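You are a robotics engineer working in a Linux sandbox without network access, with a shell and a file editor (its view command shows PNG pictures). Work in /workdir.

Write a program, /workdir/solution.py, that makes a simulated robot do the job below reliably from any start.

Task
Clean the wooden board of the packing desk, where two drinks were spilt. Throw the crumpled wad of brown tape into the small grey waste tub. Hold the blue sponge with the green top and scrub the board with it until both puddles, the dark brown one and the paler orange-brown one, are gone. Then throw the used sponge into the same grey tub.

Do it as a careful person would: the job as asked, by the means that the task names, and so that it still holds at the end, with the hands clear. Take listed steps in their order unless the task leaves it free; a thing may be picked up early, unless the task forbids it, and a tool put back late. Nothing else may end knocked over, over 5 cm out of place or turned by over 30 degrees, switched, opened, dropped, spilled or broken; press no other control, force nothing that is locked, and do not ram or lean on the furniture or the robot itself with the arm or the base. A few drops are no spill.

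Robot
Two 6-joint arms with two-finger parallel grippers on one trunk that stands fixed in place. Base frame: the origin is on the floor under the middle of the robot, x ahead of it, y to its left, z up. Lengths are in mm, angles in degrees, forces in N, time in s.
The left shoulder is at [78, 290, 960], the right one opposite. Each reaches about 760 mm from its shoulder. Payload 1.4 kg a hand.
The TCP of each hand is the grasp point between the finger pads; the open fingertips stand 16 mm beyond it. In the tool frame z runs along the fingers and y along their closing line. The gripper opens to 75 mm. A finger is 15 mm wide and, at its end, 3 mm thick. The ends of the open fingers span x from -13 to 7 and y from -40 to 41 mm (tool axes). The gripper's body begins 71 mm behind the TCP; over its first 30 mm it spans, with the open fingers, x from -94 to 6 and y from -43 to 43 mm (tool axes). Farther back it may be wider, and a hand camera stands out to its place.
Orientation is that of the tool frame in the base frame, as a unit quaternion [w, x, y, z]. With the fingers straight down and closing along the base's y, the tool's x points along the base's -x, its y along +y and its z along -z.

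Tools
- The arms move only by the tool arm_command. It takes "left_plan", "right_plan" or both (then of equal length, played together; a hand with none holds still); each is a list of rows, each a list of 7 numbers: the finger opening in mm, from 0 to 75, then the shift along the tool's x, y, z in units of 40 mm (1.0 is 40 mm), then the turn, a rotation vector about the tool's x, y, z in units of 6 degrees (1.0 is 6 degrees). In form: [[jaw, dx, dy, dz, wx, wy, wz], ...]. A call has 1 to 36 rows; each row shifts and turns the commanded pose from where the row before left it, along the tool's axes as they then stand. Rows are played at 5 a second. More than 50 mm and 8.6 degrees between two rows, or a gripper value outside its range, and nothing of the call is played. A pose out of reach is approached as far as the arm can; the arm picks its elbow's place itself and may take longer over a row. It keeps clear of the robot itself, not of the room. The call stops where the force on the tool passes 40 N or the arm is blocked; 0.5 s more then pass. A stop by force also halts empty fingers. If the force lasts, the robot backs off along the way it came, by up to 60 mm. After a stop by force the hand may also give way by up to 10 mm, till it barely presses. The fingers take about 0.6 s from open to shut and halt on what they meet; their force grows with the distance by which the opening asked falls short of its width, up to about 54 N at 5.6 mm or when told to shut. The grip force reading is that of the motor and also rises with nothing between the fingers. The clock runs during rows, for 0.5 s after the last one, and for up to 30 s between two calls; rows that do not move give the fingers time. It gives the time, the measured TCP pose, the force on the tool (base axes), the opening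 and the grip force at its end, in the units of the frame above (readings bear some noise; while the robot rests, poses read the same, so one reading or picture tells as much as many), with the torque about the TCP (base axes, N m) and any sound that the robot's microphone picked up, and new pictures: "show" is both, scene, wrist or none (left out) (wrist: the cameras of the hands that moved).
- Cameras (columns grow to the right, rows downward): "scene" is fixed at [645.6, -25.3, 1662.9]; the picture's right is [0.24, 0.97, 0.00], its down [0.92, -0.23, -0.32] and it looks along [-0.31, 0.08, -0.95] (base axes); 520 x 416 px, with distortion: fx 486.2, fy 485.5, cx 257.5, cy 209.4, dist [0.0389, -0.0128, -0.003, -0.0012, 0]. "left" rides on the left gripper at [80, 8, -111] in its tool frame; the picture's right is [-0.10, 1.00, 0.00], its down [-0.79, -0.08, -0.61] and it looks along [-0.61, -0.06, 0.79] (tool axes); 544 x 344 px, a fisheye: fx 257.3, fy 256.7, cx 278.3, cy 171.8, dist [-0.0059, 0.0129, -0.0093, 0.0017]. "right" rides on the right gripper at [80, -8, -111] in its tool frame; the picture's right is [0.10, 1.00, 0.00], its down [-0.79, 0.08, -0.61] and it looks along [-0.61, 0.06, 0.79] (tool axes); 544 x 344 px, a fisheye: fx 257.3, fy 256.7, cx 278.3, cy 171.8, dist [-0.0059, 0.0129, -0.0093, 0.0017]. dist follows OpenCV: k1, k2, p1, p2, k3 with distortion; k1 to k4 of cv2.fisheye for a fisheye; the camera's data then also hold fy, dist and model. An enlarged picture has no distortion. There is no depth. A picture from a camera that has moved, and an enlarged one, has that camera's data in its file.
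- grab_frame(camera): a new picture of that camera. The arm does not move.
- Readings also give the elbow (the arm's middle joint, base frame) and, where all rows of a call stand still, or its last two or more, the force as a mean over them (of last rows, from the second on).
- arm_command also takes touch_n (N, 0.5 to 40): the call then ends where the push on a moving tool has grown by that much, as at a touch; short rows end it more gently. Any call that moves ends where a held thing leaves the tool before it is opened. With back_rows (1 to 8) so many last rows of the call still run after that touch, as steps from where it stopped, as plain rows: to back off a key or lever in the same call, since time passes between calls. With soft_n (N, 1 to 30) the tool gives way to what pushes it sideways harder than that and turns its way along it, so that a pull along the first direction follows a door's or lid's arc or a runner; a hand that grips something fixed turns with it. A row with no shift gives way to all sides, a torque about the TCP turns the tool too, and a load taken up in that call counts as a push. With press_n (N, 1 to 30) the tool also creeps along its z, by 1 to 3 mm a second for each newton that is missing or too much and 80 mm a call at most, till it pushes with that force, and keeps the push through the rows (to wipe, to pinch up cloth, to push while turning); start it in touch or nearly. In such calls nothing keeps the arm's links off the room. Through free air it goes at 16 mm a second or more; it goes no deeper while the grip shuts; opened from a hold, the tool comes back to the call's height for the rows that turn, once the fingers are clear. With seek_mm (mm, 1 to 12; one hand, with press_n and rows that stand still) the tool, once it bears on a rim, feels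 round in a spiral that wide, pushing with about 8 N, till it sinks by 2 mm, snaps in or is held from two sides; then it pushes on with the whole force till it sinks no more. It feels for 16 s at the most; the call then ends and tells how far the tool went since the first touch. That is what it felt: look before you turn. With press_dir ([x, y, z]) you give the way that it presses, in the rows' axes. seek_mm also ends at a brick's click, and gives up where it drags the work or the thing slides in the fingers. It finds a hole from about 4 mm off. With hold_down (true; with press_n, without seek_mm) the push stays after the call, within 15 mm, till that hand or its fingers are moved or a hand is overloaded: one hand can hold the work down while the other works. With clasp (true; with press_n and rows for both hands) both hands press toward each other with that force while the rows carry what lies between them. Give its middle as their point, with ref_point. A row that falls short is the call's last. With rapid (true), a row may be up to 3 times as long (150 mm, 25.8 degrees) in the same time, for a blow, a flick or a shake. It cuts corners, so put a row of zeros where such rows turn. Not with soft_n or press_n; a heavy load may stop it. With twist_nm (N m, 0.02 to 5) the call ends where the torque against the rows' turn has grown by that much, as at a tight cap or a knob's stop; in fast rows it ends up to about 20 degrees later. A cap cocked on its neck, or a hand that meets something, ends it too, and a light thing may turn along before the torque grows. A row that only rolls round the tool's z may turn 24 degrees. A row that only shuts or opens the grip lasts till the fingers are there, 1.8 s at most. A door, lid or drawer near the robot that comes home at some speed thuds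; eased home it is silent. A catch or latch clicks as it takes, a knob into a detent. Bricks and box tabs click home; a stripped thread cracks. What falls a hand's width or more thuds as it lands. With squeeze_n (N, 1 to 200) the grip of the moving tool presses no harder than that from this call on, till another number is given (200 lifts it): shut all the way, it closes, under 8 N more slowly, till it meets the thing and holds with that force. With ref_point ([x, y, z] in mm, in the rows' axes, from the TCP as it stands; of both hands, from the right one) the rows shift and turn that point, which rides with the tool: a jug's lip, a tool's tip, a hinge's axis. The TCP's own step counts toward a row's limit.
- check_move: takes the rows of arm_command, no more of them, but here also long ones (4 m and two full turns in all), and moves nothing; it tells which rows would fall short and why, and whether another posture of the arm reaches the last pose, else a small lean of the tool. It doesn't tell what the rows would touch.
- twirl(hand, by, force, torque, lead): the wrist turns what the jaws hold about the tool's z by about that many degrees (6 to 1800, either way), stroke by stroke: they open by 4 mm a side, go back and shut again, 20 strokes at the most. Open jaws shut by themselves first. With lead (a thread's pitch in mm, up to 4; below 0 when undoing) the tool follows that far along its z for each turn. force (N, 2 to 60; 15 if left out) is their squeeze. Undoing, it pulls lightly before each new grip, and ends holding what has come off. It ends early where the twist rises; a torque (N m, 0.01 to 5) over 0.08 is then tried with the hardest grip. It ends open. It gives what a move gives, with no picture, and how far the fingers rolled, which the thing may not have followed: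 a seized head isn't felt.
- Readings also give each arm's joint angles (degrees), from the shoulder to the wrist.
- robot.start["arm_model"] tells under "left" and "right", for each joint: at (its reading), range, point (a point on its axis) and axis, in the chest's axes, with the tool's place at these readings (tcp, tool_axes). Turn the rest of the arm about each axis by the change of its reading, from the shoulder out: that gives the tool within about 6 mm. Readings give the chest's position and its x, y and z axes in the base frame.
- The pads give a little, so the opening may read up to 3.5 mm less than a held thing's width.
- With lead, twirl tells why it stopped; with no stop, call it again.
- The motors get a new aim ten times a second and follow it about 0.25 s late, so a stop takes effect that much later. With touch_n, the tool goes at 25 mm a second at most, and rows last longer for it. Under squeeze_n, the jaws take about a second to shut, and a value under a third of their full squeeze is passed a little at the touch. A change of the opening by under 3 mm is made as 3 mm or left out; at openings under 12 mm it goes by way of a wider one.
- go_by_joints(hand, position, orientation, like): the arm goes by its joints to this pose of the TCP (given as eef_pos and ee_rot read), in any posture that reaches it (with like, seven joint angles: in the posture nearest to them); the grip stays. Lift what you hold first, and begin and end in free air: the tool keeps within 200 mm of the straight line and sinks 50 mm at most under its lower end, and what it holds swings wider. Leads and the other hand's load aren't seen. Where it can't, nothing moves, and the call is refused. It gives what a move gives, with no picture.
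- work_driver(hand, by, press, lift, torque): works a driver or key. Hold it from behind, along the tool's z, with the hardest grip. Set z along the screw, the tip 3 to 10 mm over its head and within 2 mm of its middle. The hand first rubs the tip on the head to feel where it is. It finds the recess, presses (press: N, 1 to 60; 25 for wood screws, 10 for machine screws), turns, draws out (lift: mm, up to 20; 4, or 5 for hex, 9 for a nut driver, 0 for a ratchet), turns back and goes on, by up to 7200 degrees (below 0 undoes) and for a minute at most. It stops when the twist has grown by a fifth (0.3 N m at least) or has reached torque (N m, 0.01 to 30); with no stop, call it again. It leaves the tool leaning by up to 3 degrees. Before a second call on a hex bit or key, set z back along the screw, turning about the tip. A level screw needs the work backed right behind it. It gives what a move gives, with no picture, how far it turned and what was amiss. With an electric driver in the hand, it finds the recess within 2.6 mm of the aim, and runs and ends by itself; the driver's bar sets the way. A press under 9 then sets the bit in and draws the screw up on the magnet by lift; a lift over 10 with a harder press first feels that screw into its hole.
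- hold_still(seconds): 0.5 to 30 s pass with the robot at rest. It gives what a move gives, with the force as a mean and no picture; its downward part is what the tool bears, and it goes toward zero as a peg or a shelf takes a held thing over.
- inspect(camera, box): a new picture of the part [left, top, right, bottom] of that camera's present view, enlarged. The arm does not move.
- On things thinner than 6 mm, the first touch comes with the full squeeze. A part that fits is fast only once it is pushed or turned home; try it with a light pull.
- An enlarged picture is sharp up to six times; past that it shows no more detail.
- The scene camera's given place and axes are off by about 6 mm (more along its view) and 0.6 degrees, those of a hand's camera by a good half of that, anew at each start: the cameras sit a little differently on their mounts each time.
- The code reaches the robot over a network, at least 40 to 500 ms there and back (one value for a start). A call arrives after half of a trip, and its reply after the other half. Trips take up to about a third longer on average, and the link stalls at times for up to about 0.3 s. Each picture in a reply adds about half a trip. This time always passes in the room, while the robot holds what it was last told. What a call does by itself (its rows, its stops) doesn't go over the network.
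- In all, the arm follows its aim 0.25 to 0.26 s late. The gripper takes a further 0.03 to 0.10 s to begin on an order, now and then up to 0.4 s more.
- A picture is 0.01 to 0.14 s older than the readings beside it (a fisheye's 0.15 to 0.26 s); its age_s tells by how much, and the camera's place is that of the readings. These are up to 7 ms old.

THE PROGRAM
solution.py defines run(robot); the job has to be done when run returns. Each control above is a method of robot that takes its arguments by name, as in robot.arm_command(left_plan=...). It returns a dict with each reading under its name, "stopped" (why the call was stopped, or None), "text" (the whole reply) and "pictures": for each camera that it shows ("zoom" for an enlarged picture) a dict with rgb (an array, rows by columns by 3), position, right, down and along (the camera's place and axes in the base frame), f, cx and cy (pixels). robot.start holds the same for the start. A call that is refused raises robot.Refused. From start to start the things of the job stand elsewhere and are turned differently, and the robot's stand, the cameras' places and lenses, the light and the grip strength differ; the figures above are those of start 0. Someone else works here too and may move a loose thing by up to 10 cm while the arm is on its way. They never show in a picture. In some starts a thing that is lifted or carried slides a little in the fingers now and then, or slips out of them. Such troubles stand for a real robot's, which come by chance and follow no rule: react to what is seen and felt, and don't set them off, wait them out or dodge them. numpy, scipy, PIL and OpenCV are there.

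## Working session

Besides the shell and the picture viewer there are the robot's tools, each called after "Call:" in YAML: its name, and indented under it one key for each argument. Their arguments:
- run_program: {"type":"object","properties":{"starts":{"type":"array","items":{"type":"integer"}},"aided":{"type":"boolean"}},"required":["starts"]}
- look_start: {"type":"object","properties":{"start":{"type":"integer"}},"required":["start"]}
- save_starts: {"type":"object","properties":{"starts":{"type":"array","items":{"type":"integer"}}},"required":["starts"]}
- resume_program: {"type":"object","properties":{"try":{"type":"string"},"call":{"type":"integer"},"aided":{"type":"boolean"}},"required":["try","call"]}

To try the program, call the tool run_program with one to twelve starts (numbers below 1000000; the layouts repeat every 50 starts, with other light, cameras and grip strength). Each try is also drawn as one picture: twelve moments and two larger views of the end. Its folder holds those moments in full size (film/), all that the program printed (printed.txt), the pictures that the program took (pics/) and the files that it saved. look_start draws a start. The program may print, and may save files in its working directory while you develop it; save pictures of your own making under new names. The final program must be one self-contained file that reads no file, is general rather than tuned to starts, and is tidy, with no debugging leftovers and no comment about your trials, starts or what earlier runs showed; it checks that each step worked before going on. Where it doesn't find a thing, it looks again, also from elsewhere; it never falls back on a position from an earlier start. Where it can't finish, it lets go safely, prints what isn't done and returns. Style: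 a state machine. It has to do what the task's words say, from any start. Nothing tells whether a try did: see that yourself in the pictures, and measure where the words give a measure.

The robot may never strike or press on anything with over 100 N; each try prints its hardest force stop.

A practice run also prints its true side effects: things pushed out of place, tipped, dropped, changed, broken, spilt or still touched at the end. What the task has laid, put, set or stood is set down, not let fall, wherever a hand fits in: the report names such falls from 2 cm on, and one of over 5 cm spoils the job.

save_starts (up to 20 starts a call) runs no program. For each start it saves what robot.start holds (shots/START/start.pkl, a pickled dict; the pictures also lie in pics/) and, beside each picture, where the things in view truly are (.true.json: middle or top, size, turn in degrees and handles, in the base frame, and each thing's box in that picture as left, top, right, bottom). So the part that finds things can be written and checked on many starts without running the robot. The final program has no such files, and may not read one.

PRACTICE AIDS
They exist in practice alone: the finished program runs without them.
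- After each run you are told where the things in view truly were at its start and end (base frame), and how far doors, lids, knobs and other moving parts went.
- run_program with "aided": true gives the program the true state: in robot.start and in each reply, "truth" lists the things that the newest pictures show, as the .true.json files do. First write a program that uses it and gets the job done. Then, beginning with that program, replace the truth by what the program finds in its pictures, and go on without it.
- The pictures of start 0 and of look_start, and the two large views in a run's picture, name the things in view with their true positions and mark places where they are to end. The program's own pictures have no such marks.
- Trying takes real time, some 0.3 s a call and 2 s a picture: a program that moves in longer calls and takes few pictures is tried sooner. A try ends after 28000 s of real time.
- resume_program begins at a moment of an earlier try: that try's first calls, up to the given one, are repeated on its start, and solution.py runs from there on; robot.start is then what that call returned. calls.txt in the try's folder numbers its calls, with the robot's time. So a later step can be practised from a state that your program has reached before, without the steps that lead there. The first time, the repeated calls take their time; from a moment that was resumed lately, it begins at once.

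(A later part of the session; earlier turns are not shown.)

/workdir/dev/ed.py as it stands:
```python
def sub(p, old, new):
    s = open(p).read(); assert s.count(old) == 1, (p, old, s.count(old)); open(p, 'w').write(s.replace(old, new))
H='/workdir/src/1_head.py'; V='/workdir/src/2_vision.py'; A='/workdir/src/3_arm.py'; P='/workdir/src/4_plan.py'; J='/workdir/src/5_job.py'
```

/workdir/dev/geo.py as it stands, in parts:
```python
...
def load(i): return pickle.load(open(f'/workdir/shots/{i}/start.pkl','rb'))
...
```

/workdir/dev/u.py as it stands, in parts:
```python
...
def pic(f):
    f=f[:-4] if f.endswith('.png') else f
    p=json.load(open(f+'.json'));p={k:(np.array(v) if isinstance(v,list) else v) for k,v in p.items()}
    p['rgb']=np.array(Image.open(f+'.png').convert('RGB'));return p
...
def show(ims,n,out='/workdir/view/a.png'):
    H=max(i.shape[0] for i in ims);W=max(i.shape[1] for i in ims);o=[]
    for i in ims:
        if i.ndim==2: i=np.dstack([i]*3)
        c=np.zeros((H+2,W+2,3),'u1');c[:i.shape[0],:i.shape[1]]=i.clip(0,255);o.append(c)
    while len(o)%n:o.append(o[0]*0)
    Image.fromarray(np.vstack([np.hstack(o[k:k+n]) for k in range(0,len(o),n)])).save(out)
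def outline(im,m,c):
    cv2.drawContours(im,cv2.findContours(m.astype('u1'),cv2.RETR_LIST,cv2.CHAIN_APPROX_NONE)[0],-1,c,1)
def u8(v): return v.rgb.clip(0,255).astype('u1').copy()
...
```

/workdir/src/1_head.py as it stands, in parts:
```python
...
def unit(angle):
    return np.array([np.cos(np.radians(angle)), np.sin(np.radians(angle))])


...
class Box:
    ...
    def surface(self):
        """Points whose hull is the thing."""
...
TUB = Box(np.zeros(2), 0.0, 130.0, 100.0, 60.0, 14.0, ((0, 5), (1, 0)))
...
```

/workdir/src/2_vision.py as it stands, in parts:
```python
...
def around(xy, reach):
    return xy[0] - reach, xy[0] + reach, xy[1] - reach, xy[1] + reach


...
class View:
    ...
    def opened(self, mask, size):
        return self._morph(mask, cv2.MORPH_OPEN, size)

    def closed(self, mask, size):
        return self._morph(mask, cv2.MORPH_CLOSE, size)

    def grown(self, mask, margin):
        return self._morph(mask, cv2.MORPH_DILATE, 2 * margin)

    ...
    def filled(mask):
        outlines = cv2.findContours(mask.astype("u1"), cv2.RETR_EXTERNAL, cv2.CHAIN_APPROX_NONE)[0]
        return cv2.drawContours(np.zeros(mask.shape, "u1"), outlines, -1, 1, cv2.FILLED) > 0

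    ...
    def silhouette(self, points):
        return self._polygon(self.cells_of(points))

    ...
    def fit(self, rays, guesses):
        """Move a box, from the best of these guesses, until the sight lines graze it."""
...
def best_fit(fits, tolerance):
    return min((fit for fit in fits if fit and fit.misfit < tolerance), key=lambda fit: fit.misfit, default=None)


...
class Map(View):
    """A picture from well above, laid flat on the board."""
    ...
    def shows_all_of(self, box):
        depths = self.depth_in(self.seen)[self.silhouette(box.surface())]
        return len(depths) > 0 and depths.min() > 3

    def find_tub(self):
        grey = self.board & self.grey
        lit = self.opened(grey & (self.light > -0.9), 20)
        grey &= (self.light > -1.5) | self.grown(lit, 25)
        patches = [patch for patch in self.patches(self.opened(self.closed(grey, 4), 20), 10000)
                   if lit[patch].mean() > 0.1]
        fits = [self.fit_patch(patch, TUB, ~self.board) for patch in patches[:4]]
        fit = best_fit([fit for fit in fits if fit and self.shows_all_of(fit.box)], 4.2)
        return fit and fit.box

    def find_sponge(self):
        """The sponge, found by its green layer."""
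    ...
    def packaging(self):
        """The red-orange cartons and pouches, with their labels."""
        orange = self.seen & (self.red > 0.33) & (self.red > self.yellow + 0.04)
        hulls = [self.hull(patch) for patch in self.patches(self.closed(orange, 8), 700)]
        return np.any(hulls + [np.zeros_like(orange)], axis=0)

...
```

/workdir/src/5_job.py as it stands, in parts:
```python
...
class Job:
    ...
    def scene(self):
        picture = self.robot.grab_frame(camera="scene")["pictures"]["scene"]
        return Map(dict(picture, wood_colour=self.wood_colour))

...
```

View /workdir/view/a.png

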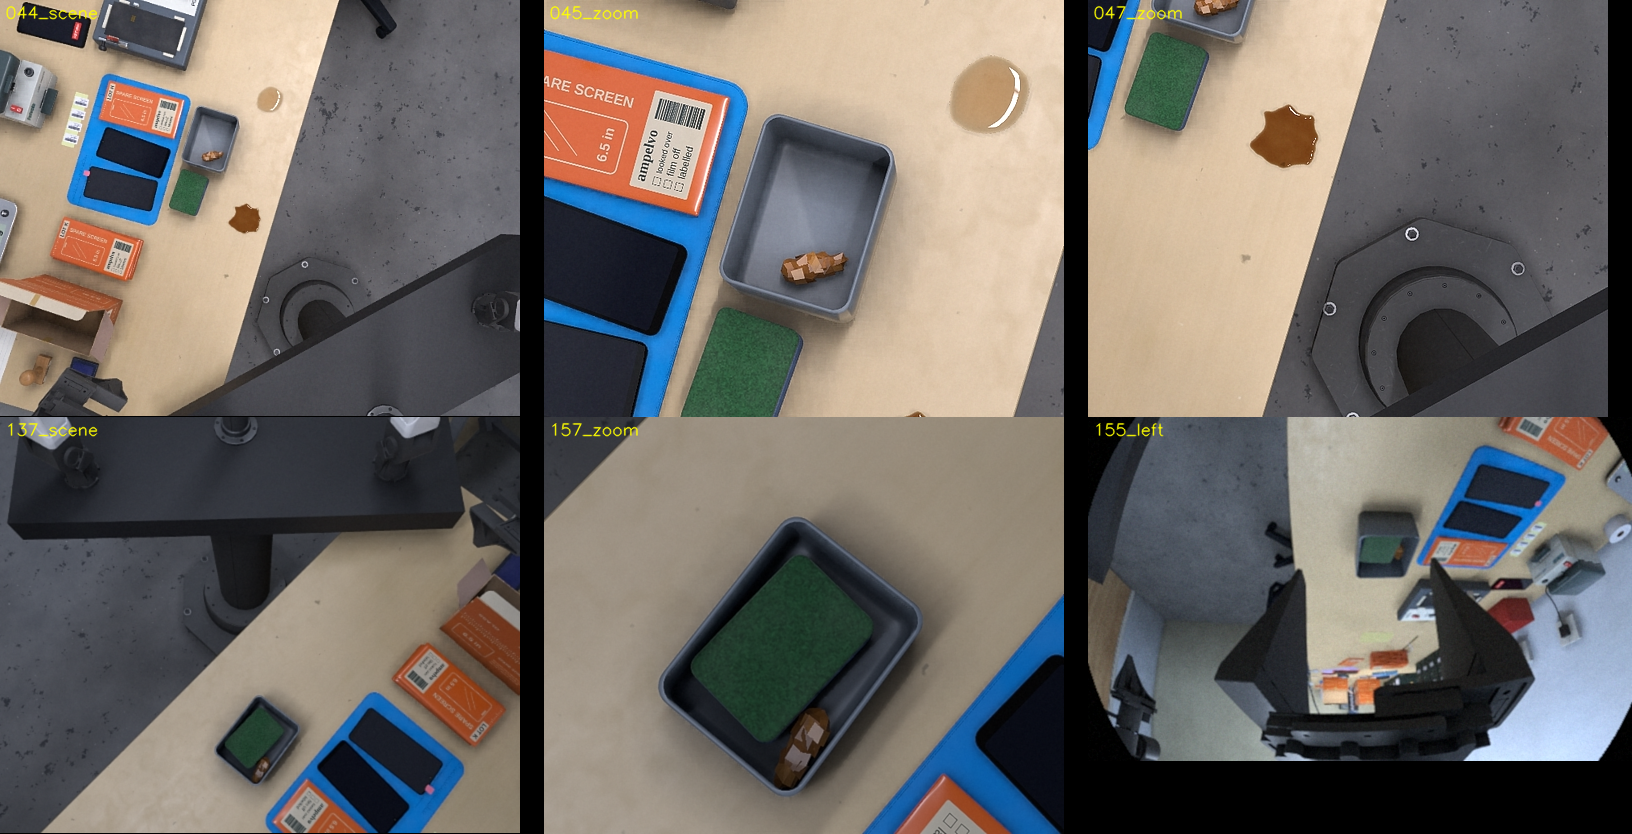

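```bash
cd /workdir/dev; grep -e survey ../runs/037_start76/log.txt | cut -c1-120; grep -o 'T:tub.*' ../runs/037_start76/log.txt | uniq; cat > t25.py <<'E'
from u import *
R='/workdir/runs/037_start81/pics/'
A=Map(pic(R+'044_scene'));tub=A.find_tub();print(tub)
v=Map(dict(pic(R+'045_zoom'),wood_colour=A.wood_colour),around(tub.xy,120),1.0)
ims=[]
im=u8(v);outline(im,v.tape,(0,255,0));outline(im,v.silhouette(tub.surface()),(255,0,0));ims+=[im,(v.red*400+100).clip(0,255),(v.brown*200+100).clip(0,255)]
R='/workdir/runs/037_start77/pics/'
A=Map(pic(R+'004_scene'))
for f in ('085','188','190'):
    print(f,json.load(open(R+f+'_zoom.json')).keys())
    ims.append(cv2.resize(pic(R+f+'_zoom')['rgb'],None,fx=.5,fy=.5))
show([cv2.resize(i.astype('u1'),None,fx=2,fy=2) for i in ims],3)
E
python3 t25.py; sed -n 1,30p t17.py
```

```text
#0 t0 p0 STATE survey 
#3 t7 p1 survey Box([565.2  22.6] yaw -43 foot 750.0) Box([367.  204.6] yaw 50 foot 750.0) Box([450.3   0.5] yaw 27 foot
#33 t54 p9 STATE survey 
#36 t58 p11 survey Box([564.7  22.3] yaw -43 foot 750.0) Box([367.1 204.7] yaw 50 foot 750.0) None <[389.9  57.6] [ 612.
#112 t230 p32 STATE survey 
#114 t234 p33 survey None None None <[389.9  57.6] [ 612.6 -131.7]> |r [ 268.9 -438.6  993.8] [-30.3  12.1  -0.2] w0.0 F
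T:tub[568.  21. 780.]
T:tub[571.  24. 780.]
T:tub[572.  24. 780.]
Box(xy=array([683.7 ,  26.07]), yaw=np.float64(45.149790261280984), length=130.0, width=100.0, height=60.0, corner=14.0, profile=((0, 5), (1, 0)), foot=np.float64(750.0))
085 dict_keys(['position', 'right', 'down', 'along', 'f', 'cx', 'cy', 'age_s'])
188 dict_keys(['position', 'right', 'down', 'along', 'f', 'cx', 'cy', 'age_s'])
190 dict_keys(['position', 'right', 'down', 'along', 'f', 'cx', 'cy', 'age_s'])
exec(open('/workdir/dev/u.py').read())
import re,pickle
from multiprocessing import Pool
def zoom_centre(p):
    d=p['along']+p['right']*(p['rgb'].shape[1]/2-p['cx'])/p['f']+p['down']*(p['rgb'].shape[0]/2-p['cy'])/p['f']
    return (p['position']+d*(BOARD_Z-p['position'][2])/d[2])[:2]
def job(d):
    out=[]
    try:
        v=Map(pic(d+'/pics/000_scene.png')); wc=v.wood_colour
        sc=sorted(glob.glob(d+'/pics/*scene.png'))
        v=Map(dict(pic(sc[1]),wood_colour=wc))
        P=[p.points for p in v.brown_patches() if p.area>1700 and np.linalg.norm(p.xy-[60,-300])<730]
        zs=[(f,pic(f)) for f in sorted(glob.glob(d+'/pics/*zoom.png'))]
        for pud in P:
            c=pud.mean(0)
            Z=[(f,p) for f,p in zs if np.linalg.norm(zoom_centre(p)-c)<8]
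            if len(Z)<2: continue
            out.append((os.path.basename(d),pud,wc,[f for f,_ in Z]))
    except Exception as e: print(d,e)
    return out
if __name__=='__main__':
    ds=[d for d in sorted(glob.glob('/workdir/runs/*')) if int(os.path.basename(d)[:3])>=int(sys.argv[1]) and os.path.exists(d+'/log.txt')]
    R=sum(Pool(os.cpu_count()).map(job,ds),[]); pickle.dump(R,open('zooms.pkl','wb')); print(len(R),os.cpu_count())
```

View /workdir/view/a.png

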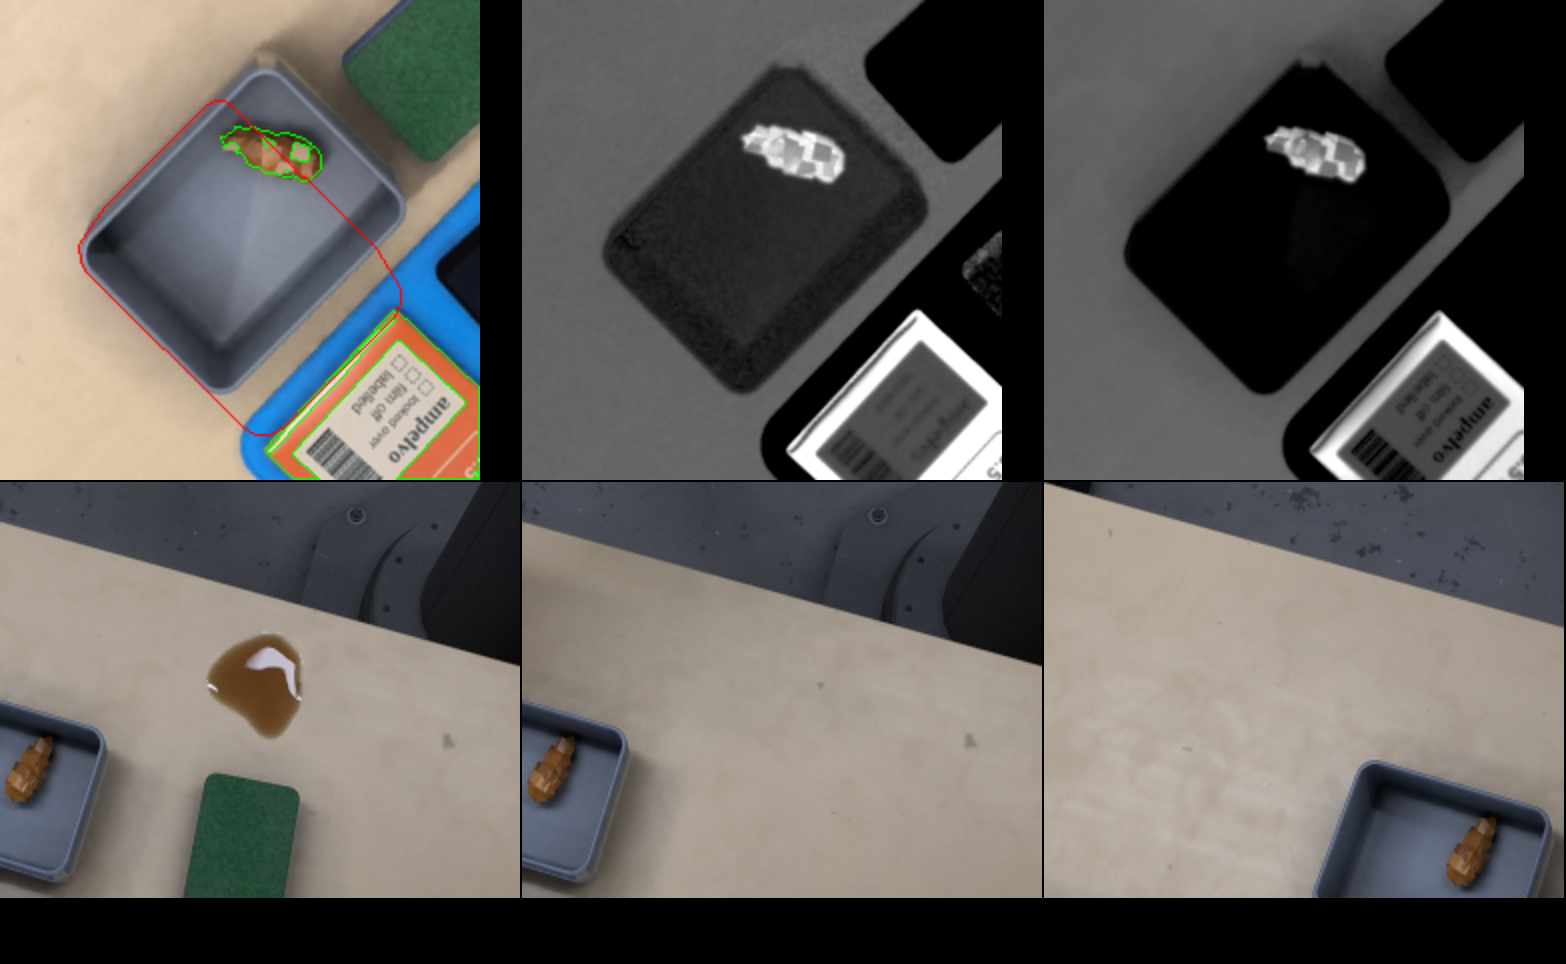

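```bash
cd /workdir/dev; cat > t26.py <<'E'
# tub finder over every scene picture of the runs: t26.py out.pkl [old.pkl]
exec(open('/workdir/dev/u.py').read())
import pickle
from multiprocessing import Pool
def job(d):
    out={}
    sc=sorted(glob.glob(d+'/pics/*scene.png'))
    if not sc: return out
    wc=Map(pic(sc[0])).wood_colour
    for f in sc:
        v=Map(dict(pic(f),wood_colour=wc))
        v.tubfit=None
        t=v.find_tub()
        out[f]=t and (t.xy,t.yaw,v.tubfit.misfit)
    return out
if __name__=='__main__':
    ds=[d for d in sorted(glob.glob('/workdir/runs/*')) if int(os.path.basename(d)[:3])>=28]+sorted(glob.glob('/workdir/shots/*'))
    R={}
    for o in Pool(os.cpu_count()).map(job,ds,1): R.update(o)
    pickle.dump(R,open(sys.argv[1],'wb'));print(len(R),sum(v is None for v in R.values()))
E
cat > e48.py <<'E'
from ed import *
sub(V,"""        return fit and fit.box

    def find_sponge(self):""","""        self.tubfit = fit  # dbg
        return fit and fit.box

    def find_sponge(self):""")
E
python3 e48.py; nproc; time OMP_NUM_THREADS=1 python3 t26.py tub0.pkl
```

```text
2
863 323
real	1m39.132s
user	3m8.719s
sys	0m3.493s
```

```bash
cd /workdir/dev; cat > e49.py <<'E'
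from ed import *
sub(V,"""        patches = [patch for patch in self.patches(self.opened(self.closed(grey, 4), 20), 10000)
                   if lit[patch].mean() > 0.1]
""","""        contents = (self.tape | self.green | self.blue) & self.closed(grey, 70)
        solid = self.opened(self.closed(grey | contents, 4), 20)
        patches = [patch for patch in self.patches(solid, 10000) if self.opened(grey, 3)[patch].mean() > 0.3]
""")
E
cp ../src/2_vision.py /tmp/v0.py; cat > t27.py <<'E'
import pickle,sys,numpy as np
A,B=(pickle.load(open(f,'rb')) for f in sys.argv[1:3])
lost=[];gain=[];diff=[]
for f in A:
    a,b=A[f],B[f]
    if a and not b: lost.append(f)
    elif b and not a: gain.append(f)
    elif a and (np.linalg.norm(a[0]-b[0])>4 or abs((a[1]-b[1]+90)%180-90)>5): diff.append(f)
print(len(lost),len(gain),len(diff))
for n,D in (('old',A),('new',B)): print(n,np.histogram([v[2] for v in D.values() if v],[0,.5,1,1.5,2,2.5,3,3.5,4.2])[0])
pickle.dump((lost,gain,diff),open('tubdiff.pkl','wb'))
E
cat > t28.py <<'E'
exec(open('/workdir/dev/u.py').read())
import pickle
A,B=(pickle.load(open(f,'rb')) for f in sys.argv[1:3])
L=pickle.load(open('tubdiff.pkl','rb'))[int(sys.argv[3])]
ims=[]
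for f in L[:int(sys.argv[4])] if len(L)<=int(sys.argv[4]) else [L[i] for i in np.linspace(0,len(L)-1,int(sys.argv[4])).astype(int)]:
    t=B[f] or A[f]; v=Map(pic(f),around(t[0],140),1.5); im=u8(v)
    for r,c in ((A[f],(255,0,0)),(B[f],(0,255,0))):
        if r: outline(im,v.silhouette(replace(TUB,xy=r[0],yaw=r[1]).surface()),c)
    cv2.putText(im,f.split('/')[-3][-11:].replace('start','')+' '+f[-13:-10]+' '+' '.join(f'{r[2]:.1f}' if r else '-' for r in (A[f],B[f])),(2,12),0,.4,(255,255,0))
    ims.append(im)
show(ims,8)
E
cat > e49.py <<'E'
from ed import *
sub(V,"""        patches = [patch for patch in self.patches(self.opened(self.closed(grey, 4), 20), 10000)
                   if lit[patch].mean() > 0.1]
""","""        solid = self.opened(self.filled(self.closed(grey, 8)), 20)      # with whatever lies in the tub
        patches = [patch for patch in self.patches(solid, 10000) if lit[patch].mean() > 0.1]
""")
E
python3 e49.py; OMP_NUM_THREADS=1 python3 t26.py tub1.pkl; python3 t27.py tub0.pkl tub1.pkl; python3 t28.py tub0.pkl tub1.pkl 2 40
```

```text
863 370
72 25 33
old [  2  46 153  79  89  49  73  49]
new [  2  48 163 128  88  40  17   7]
```

View /workdir/view/a.png

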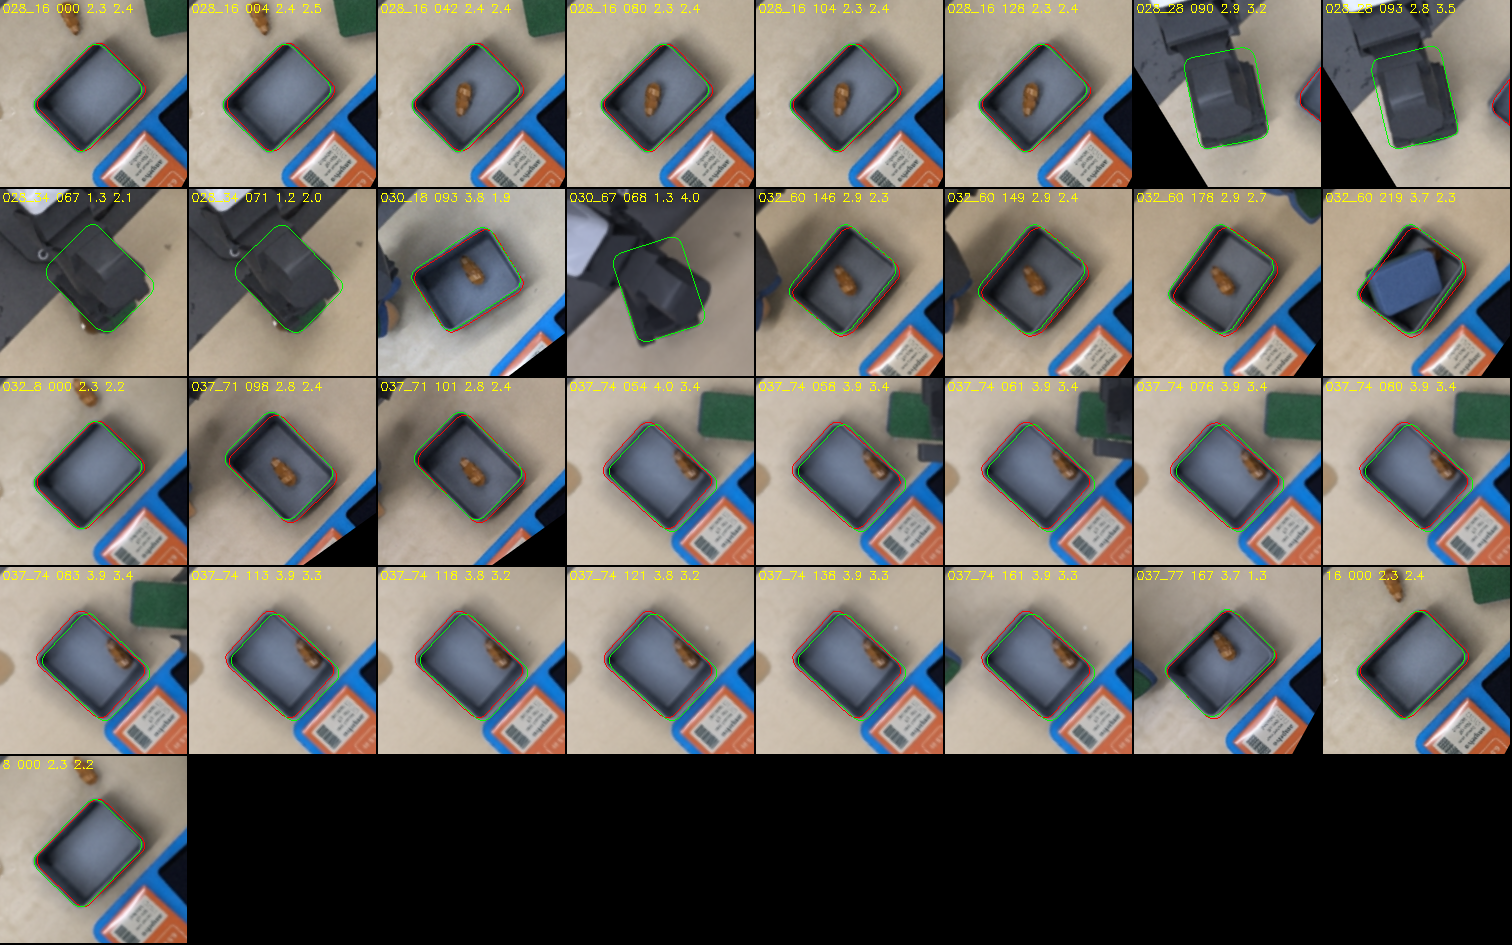

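```bash
cd /workdir/dev; python3 t28.py tub0.pkl tub1.pkl 0 40
```

```text
(no output)
```

View /workdir/view/a.png

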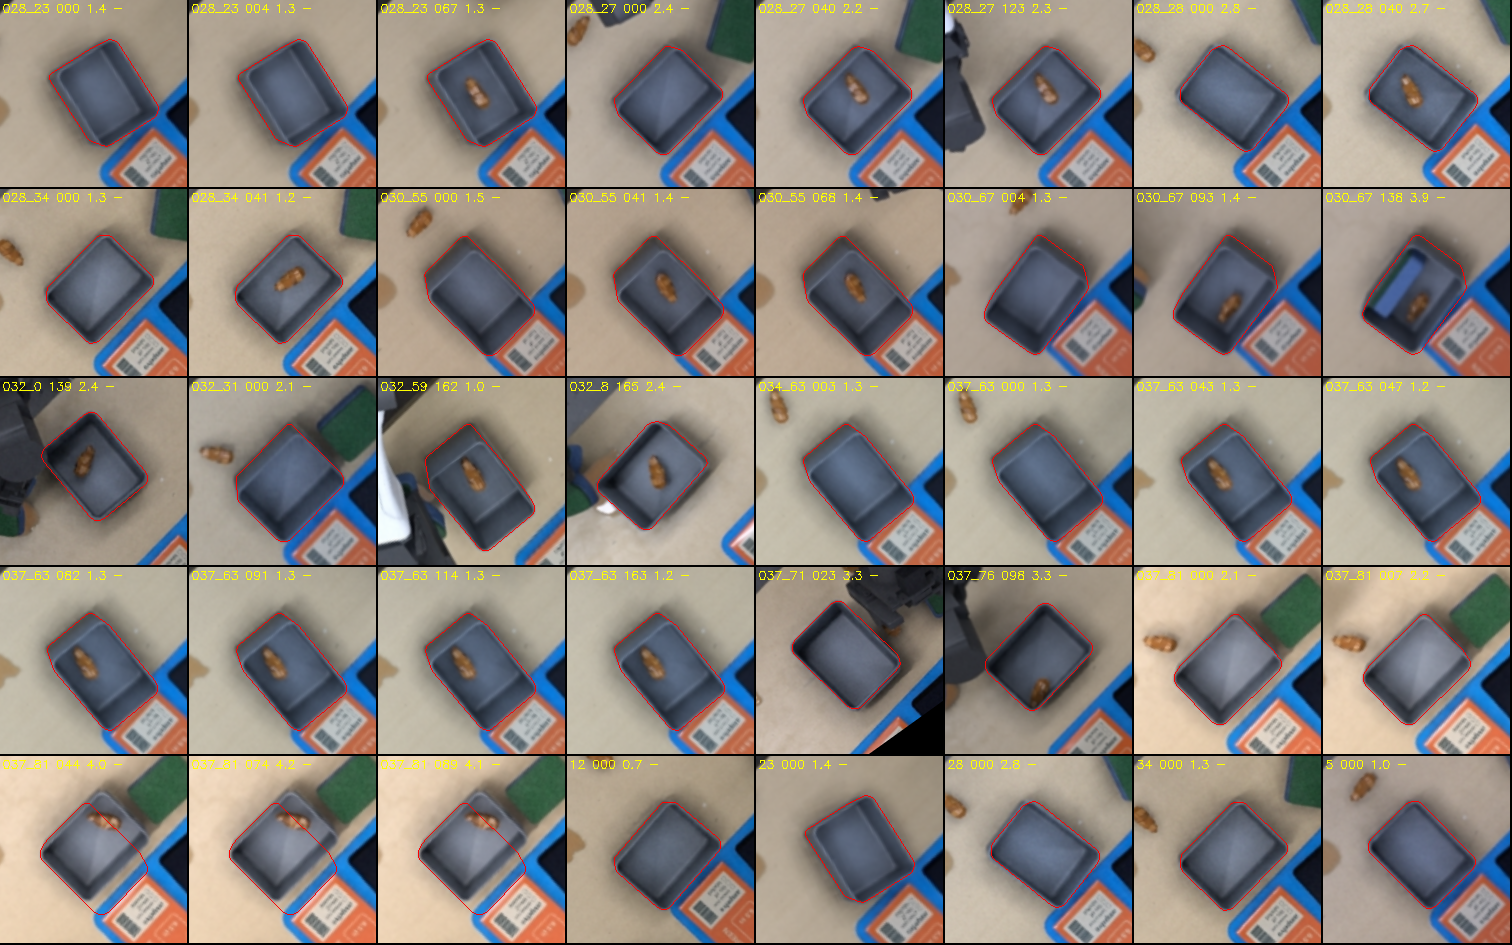

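```bash
cd /workdir/dev; cp /tmp/v0.py ../src/2_vision.py; cat > e49.py <<'E'
from ed import *
sub(V,"""        patches = [patch for patch in self.patches(self.opened(self.closed(grey, 4), 20), 10000)
                   if lit[patch].mean() > 0.1]
""","""        grey |= self.grown(self.tape, 3) & self.closed(grey, 36) & ~self.grown(self.packaging(), 8)   # the wad in it
        patches = [patch for patch in self.patches(self.opened(self.closed(grey, 4), 20), 10000)
                   if lit[patch].mean() > 0.1]
""")
E
python3 e49.py; OMP_NUM_THREADS=1 python3 t26.py tub1.pkl; python3 t27.py tub0.pkl tub1.pkl; python3 t28.py tub0.pkl tub1.pkl 2 32; cp ../view/a.png ../view/b.png;  python3 t28.py tub0.pkl tub1.pkl 0 16; python3 - <<'E'
from PIL import Image
a,b=Image.open('/workdir/view/a.png'),Image.open('/workdir/view/b.png');c=Image.new('RGB',(a.width,a.height+b.height+10));c.paste(b,(0,0));c.paste(a,(0,b.height+10));c.save('/workdir/view/a.png')
E
```

```text
863 300
2 25 16
old [  2  46 153  79  89  49  73  49]
new [  2  46 213 139 102  36  23   2]
```

View /workdir/view/a.png

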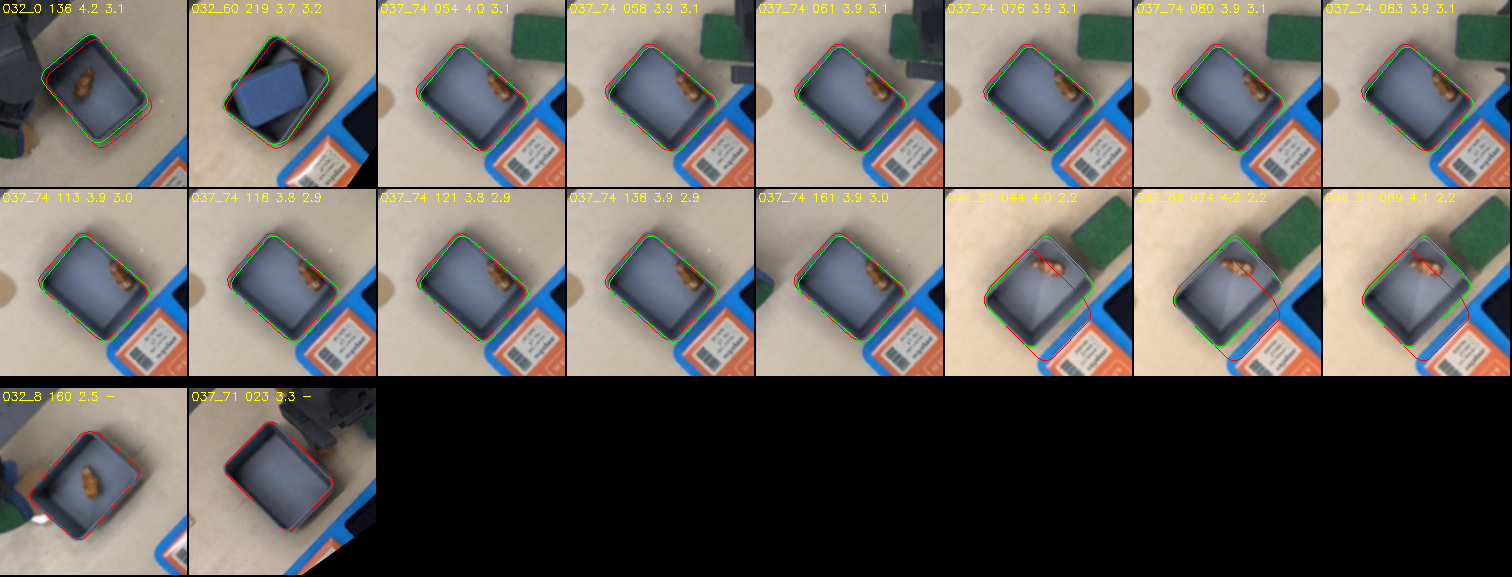

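```bash
cd /workdir/dev; python3 - <<'E'
import pickle,numpy as np,collections
B=pickle.load(open('tub1.pkl','rb'))
first={}
for f,r in B.items():
    d=f.split('/pics')[0]
    if r:
        first.setdefault(d,r)
        dist=np.linalg.norm(r[0]-first[d][0])
        if dist>105: print(f,dist,r[2])
print([f for f,r in B.items() if not r and (f.endswith('000_scene.png') or f.endswith('004_scene.png'))])
# last scene picture of each run
last={}
for f in sorted(B): last[f.split('/pics')[0]]=f
print(sum(B[f] is None for d,f in last.items() if 'runs' in d), sum('runs' in d for d in last))
E
```

```text
/workdir/runs/028_start27/pics/102_scene.png 225.96138053132339 2.073012415422846
[]
56 64
```

```bash
cd /workdir/dev; cat > e50.py <<'E'
from ed import *
sub(V,"""self.shows_all_of(fit.box)], 4.2)""","""self.shows_all_of(fit.box)], 3.8)""")
sub(V,"""    def find_sponge(self):
        \"\"\"The sponge, found by""","""    def follow_tub(self, tub):
        \"\"\"The tub near where it stood, told by its edges against the wood, whatever lies in it.\"\"\"
        zone = self.grown(self.silhouette(tub.surface()), 28)
        other = ~zone | self.grown(self.blue & (self.light > -0.6), 5)
        patches = self.patches(self.opened(~other & ~self.wood, 16), 10000)
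        fit = best_fit([self.fit(self.outline(patch, other), [tub]) for patch in patches], 3.8)
        self.tubfit = fit  # dbg
        return fit and fit.box

    def find_sponge(self):
        \"\"\"The sponge, found by""")
E
python3 e50.py; cat > t29.py <<'E'
exec(open('/workdir/dev/u.py').read())
import pickle
B=pickle.load(open('tub1.pkl','rb'))
last={};tub={}
for f in sorted(B):
    d=f.split('/pics')[0]
    if 'runs' in d:
        last[d]=f
        if B[f]: tub[d]=B[f]
rng=np.random.default_rng(0);ims=[];ms=[]
for d,f in last.items():
    wc=Map(pic(d+'/pics/000_scene.png')).wood_colour if os.path.exists(d+'/pics/000_scene.png') else None
    v=Map(dict(pic(f),wood_colour=wc));t=replace(TUB,xy=tub[d][0],yaw=tub[d][1])
    g=replace(t,xy=t.xy+18*unit(rng.uniform(0,360)),yaw=t.yaw+rng.uniform(-8,8))
    r=v.follow_tub(g);m=v.tubfit.misfit if r else 9;e=np.linalg.norm(r.xy-t.xy) if r else 99;ms.append((m,e))
    if e>4 or m>2.6:
        w=Map(pic(f),around(t.xy,140),1.5);im=u8(w);outline(im,w.silhouette(g.surface()),(255,0,0))
        if r: outline(im,w.silhouette(r.surface()),(0,255,0))
        cv2.putText(im,f.split('/')[-3][-11:].replace('start','')+f' {m:.1f} {e:.0f}',(2,12),0,.4,(255,255,0));ims.append(im)
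print(np.percentile(ms,[10,50,75,90],axis=0),len(ims));show(ims[:32],8)
E
python3 t29.py
```

```text
Traceback (most recent call last):
  File "/workdir/dev/t29.py", line 13, in <module>
    v=Map(dict(pic(f),wood_colour=wc));t=replace(TUB,xy=tub[d][0],yaw=tub[d][1])
                                                        ~~~^^^
KeyError: '/workdir/runs/029_start18'
```

View /workdir/view/a.png

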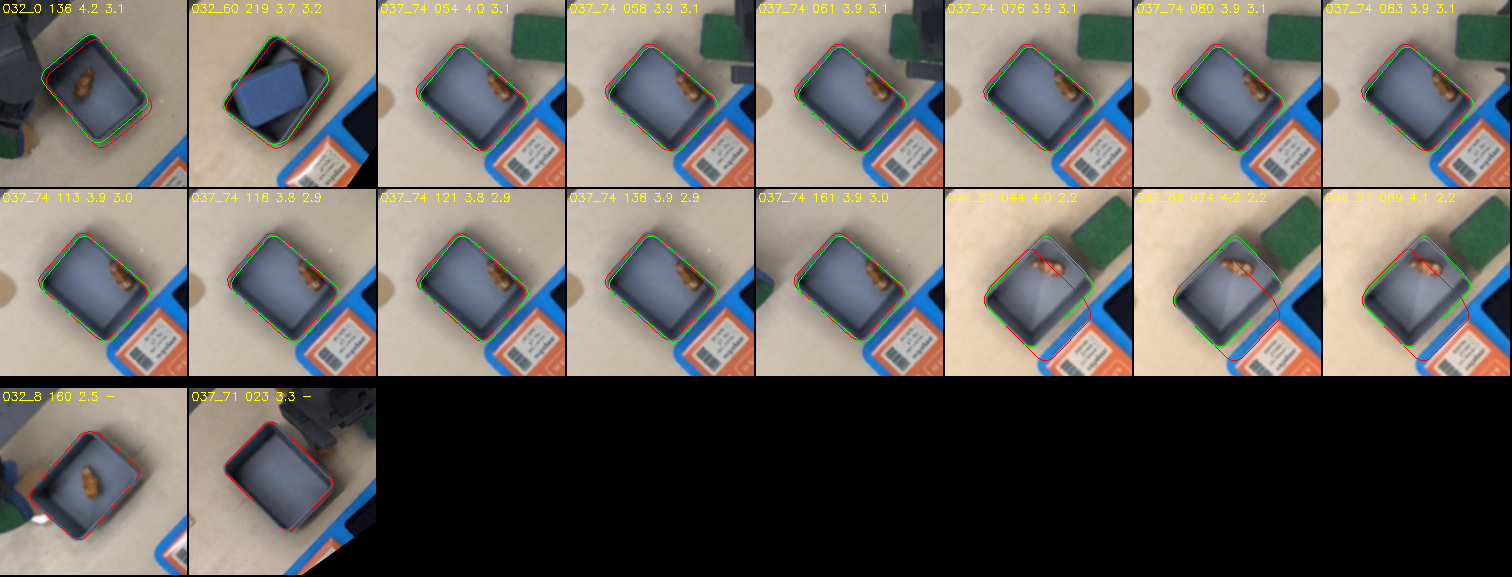

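```bash
cd /workdir/dev; sed -i 's/^for d,f in last.items():/for d,f in [x for x in last.items() if x[0] in tub]:/' t29.py; python3 t29.py
```

```text
[[0.54 0.25]
 [1.18 1.03]
 [1.66 2.35]
 [2.16 5.7 ]] 15
```

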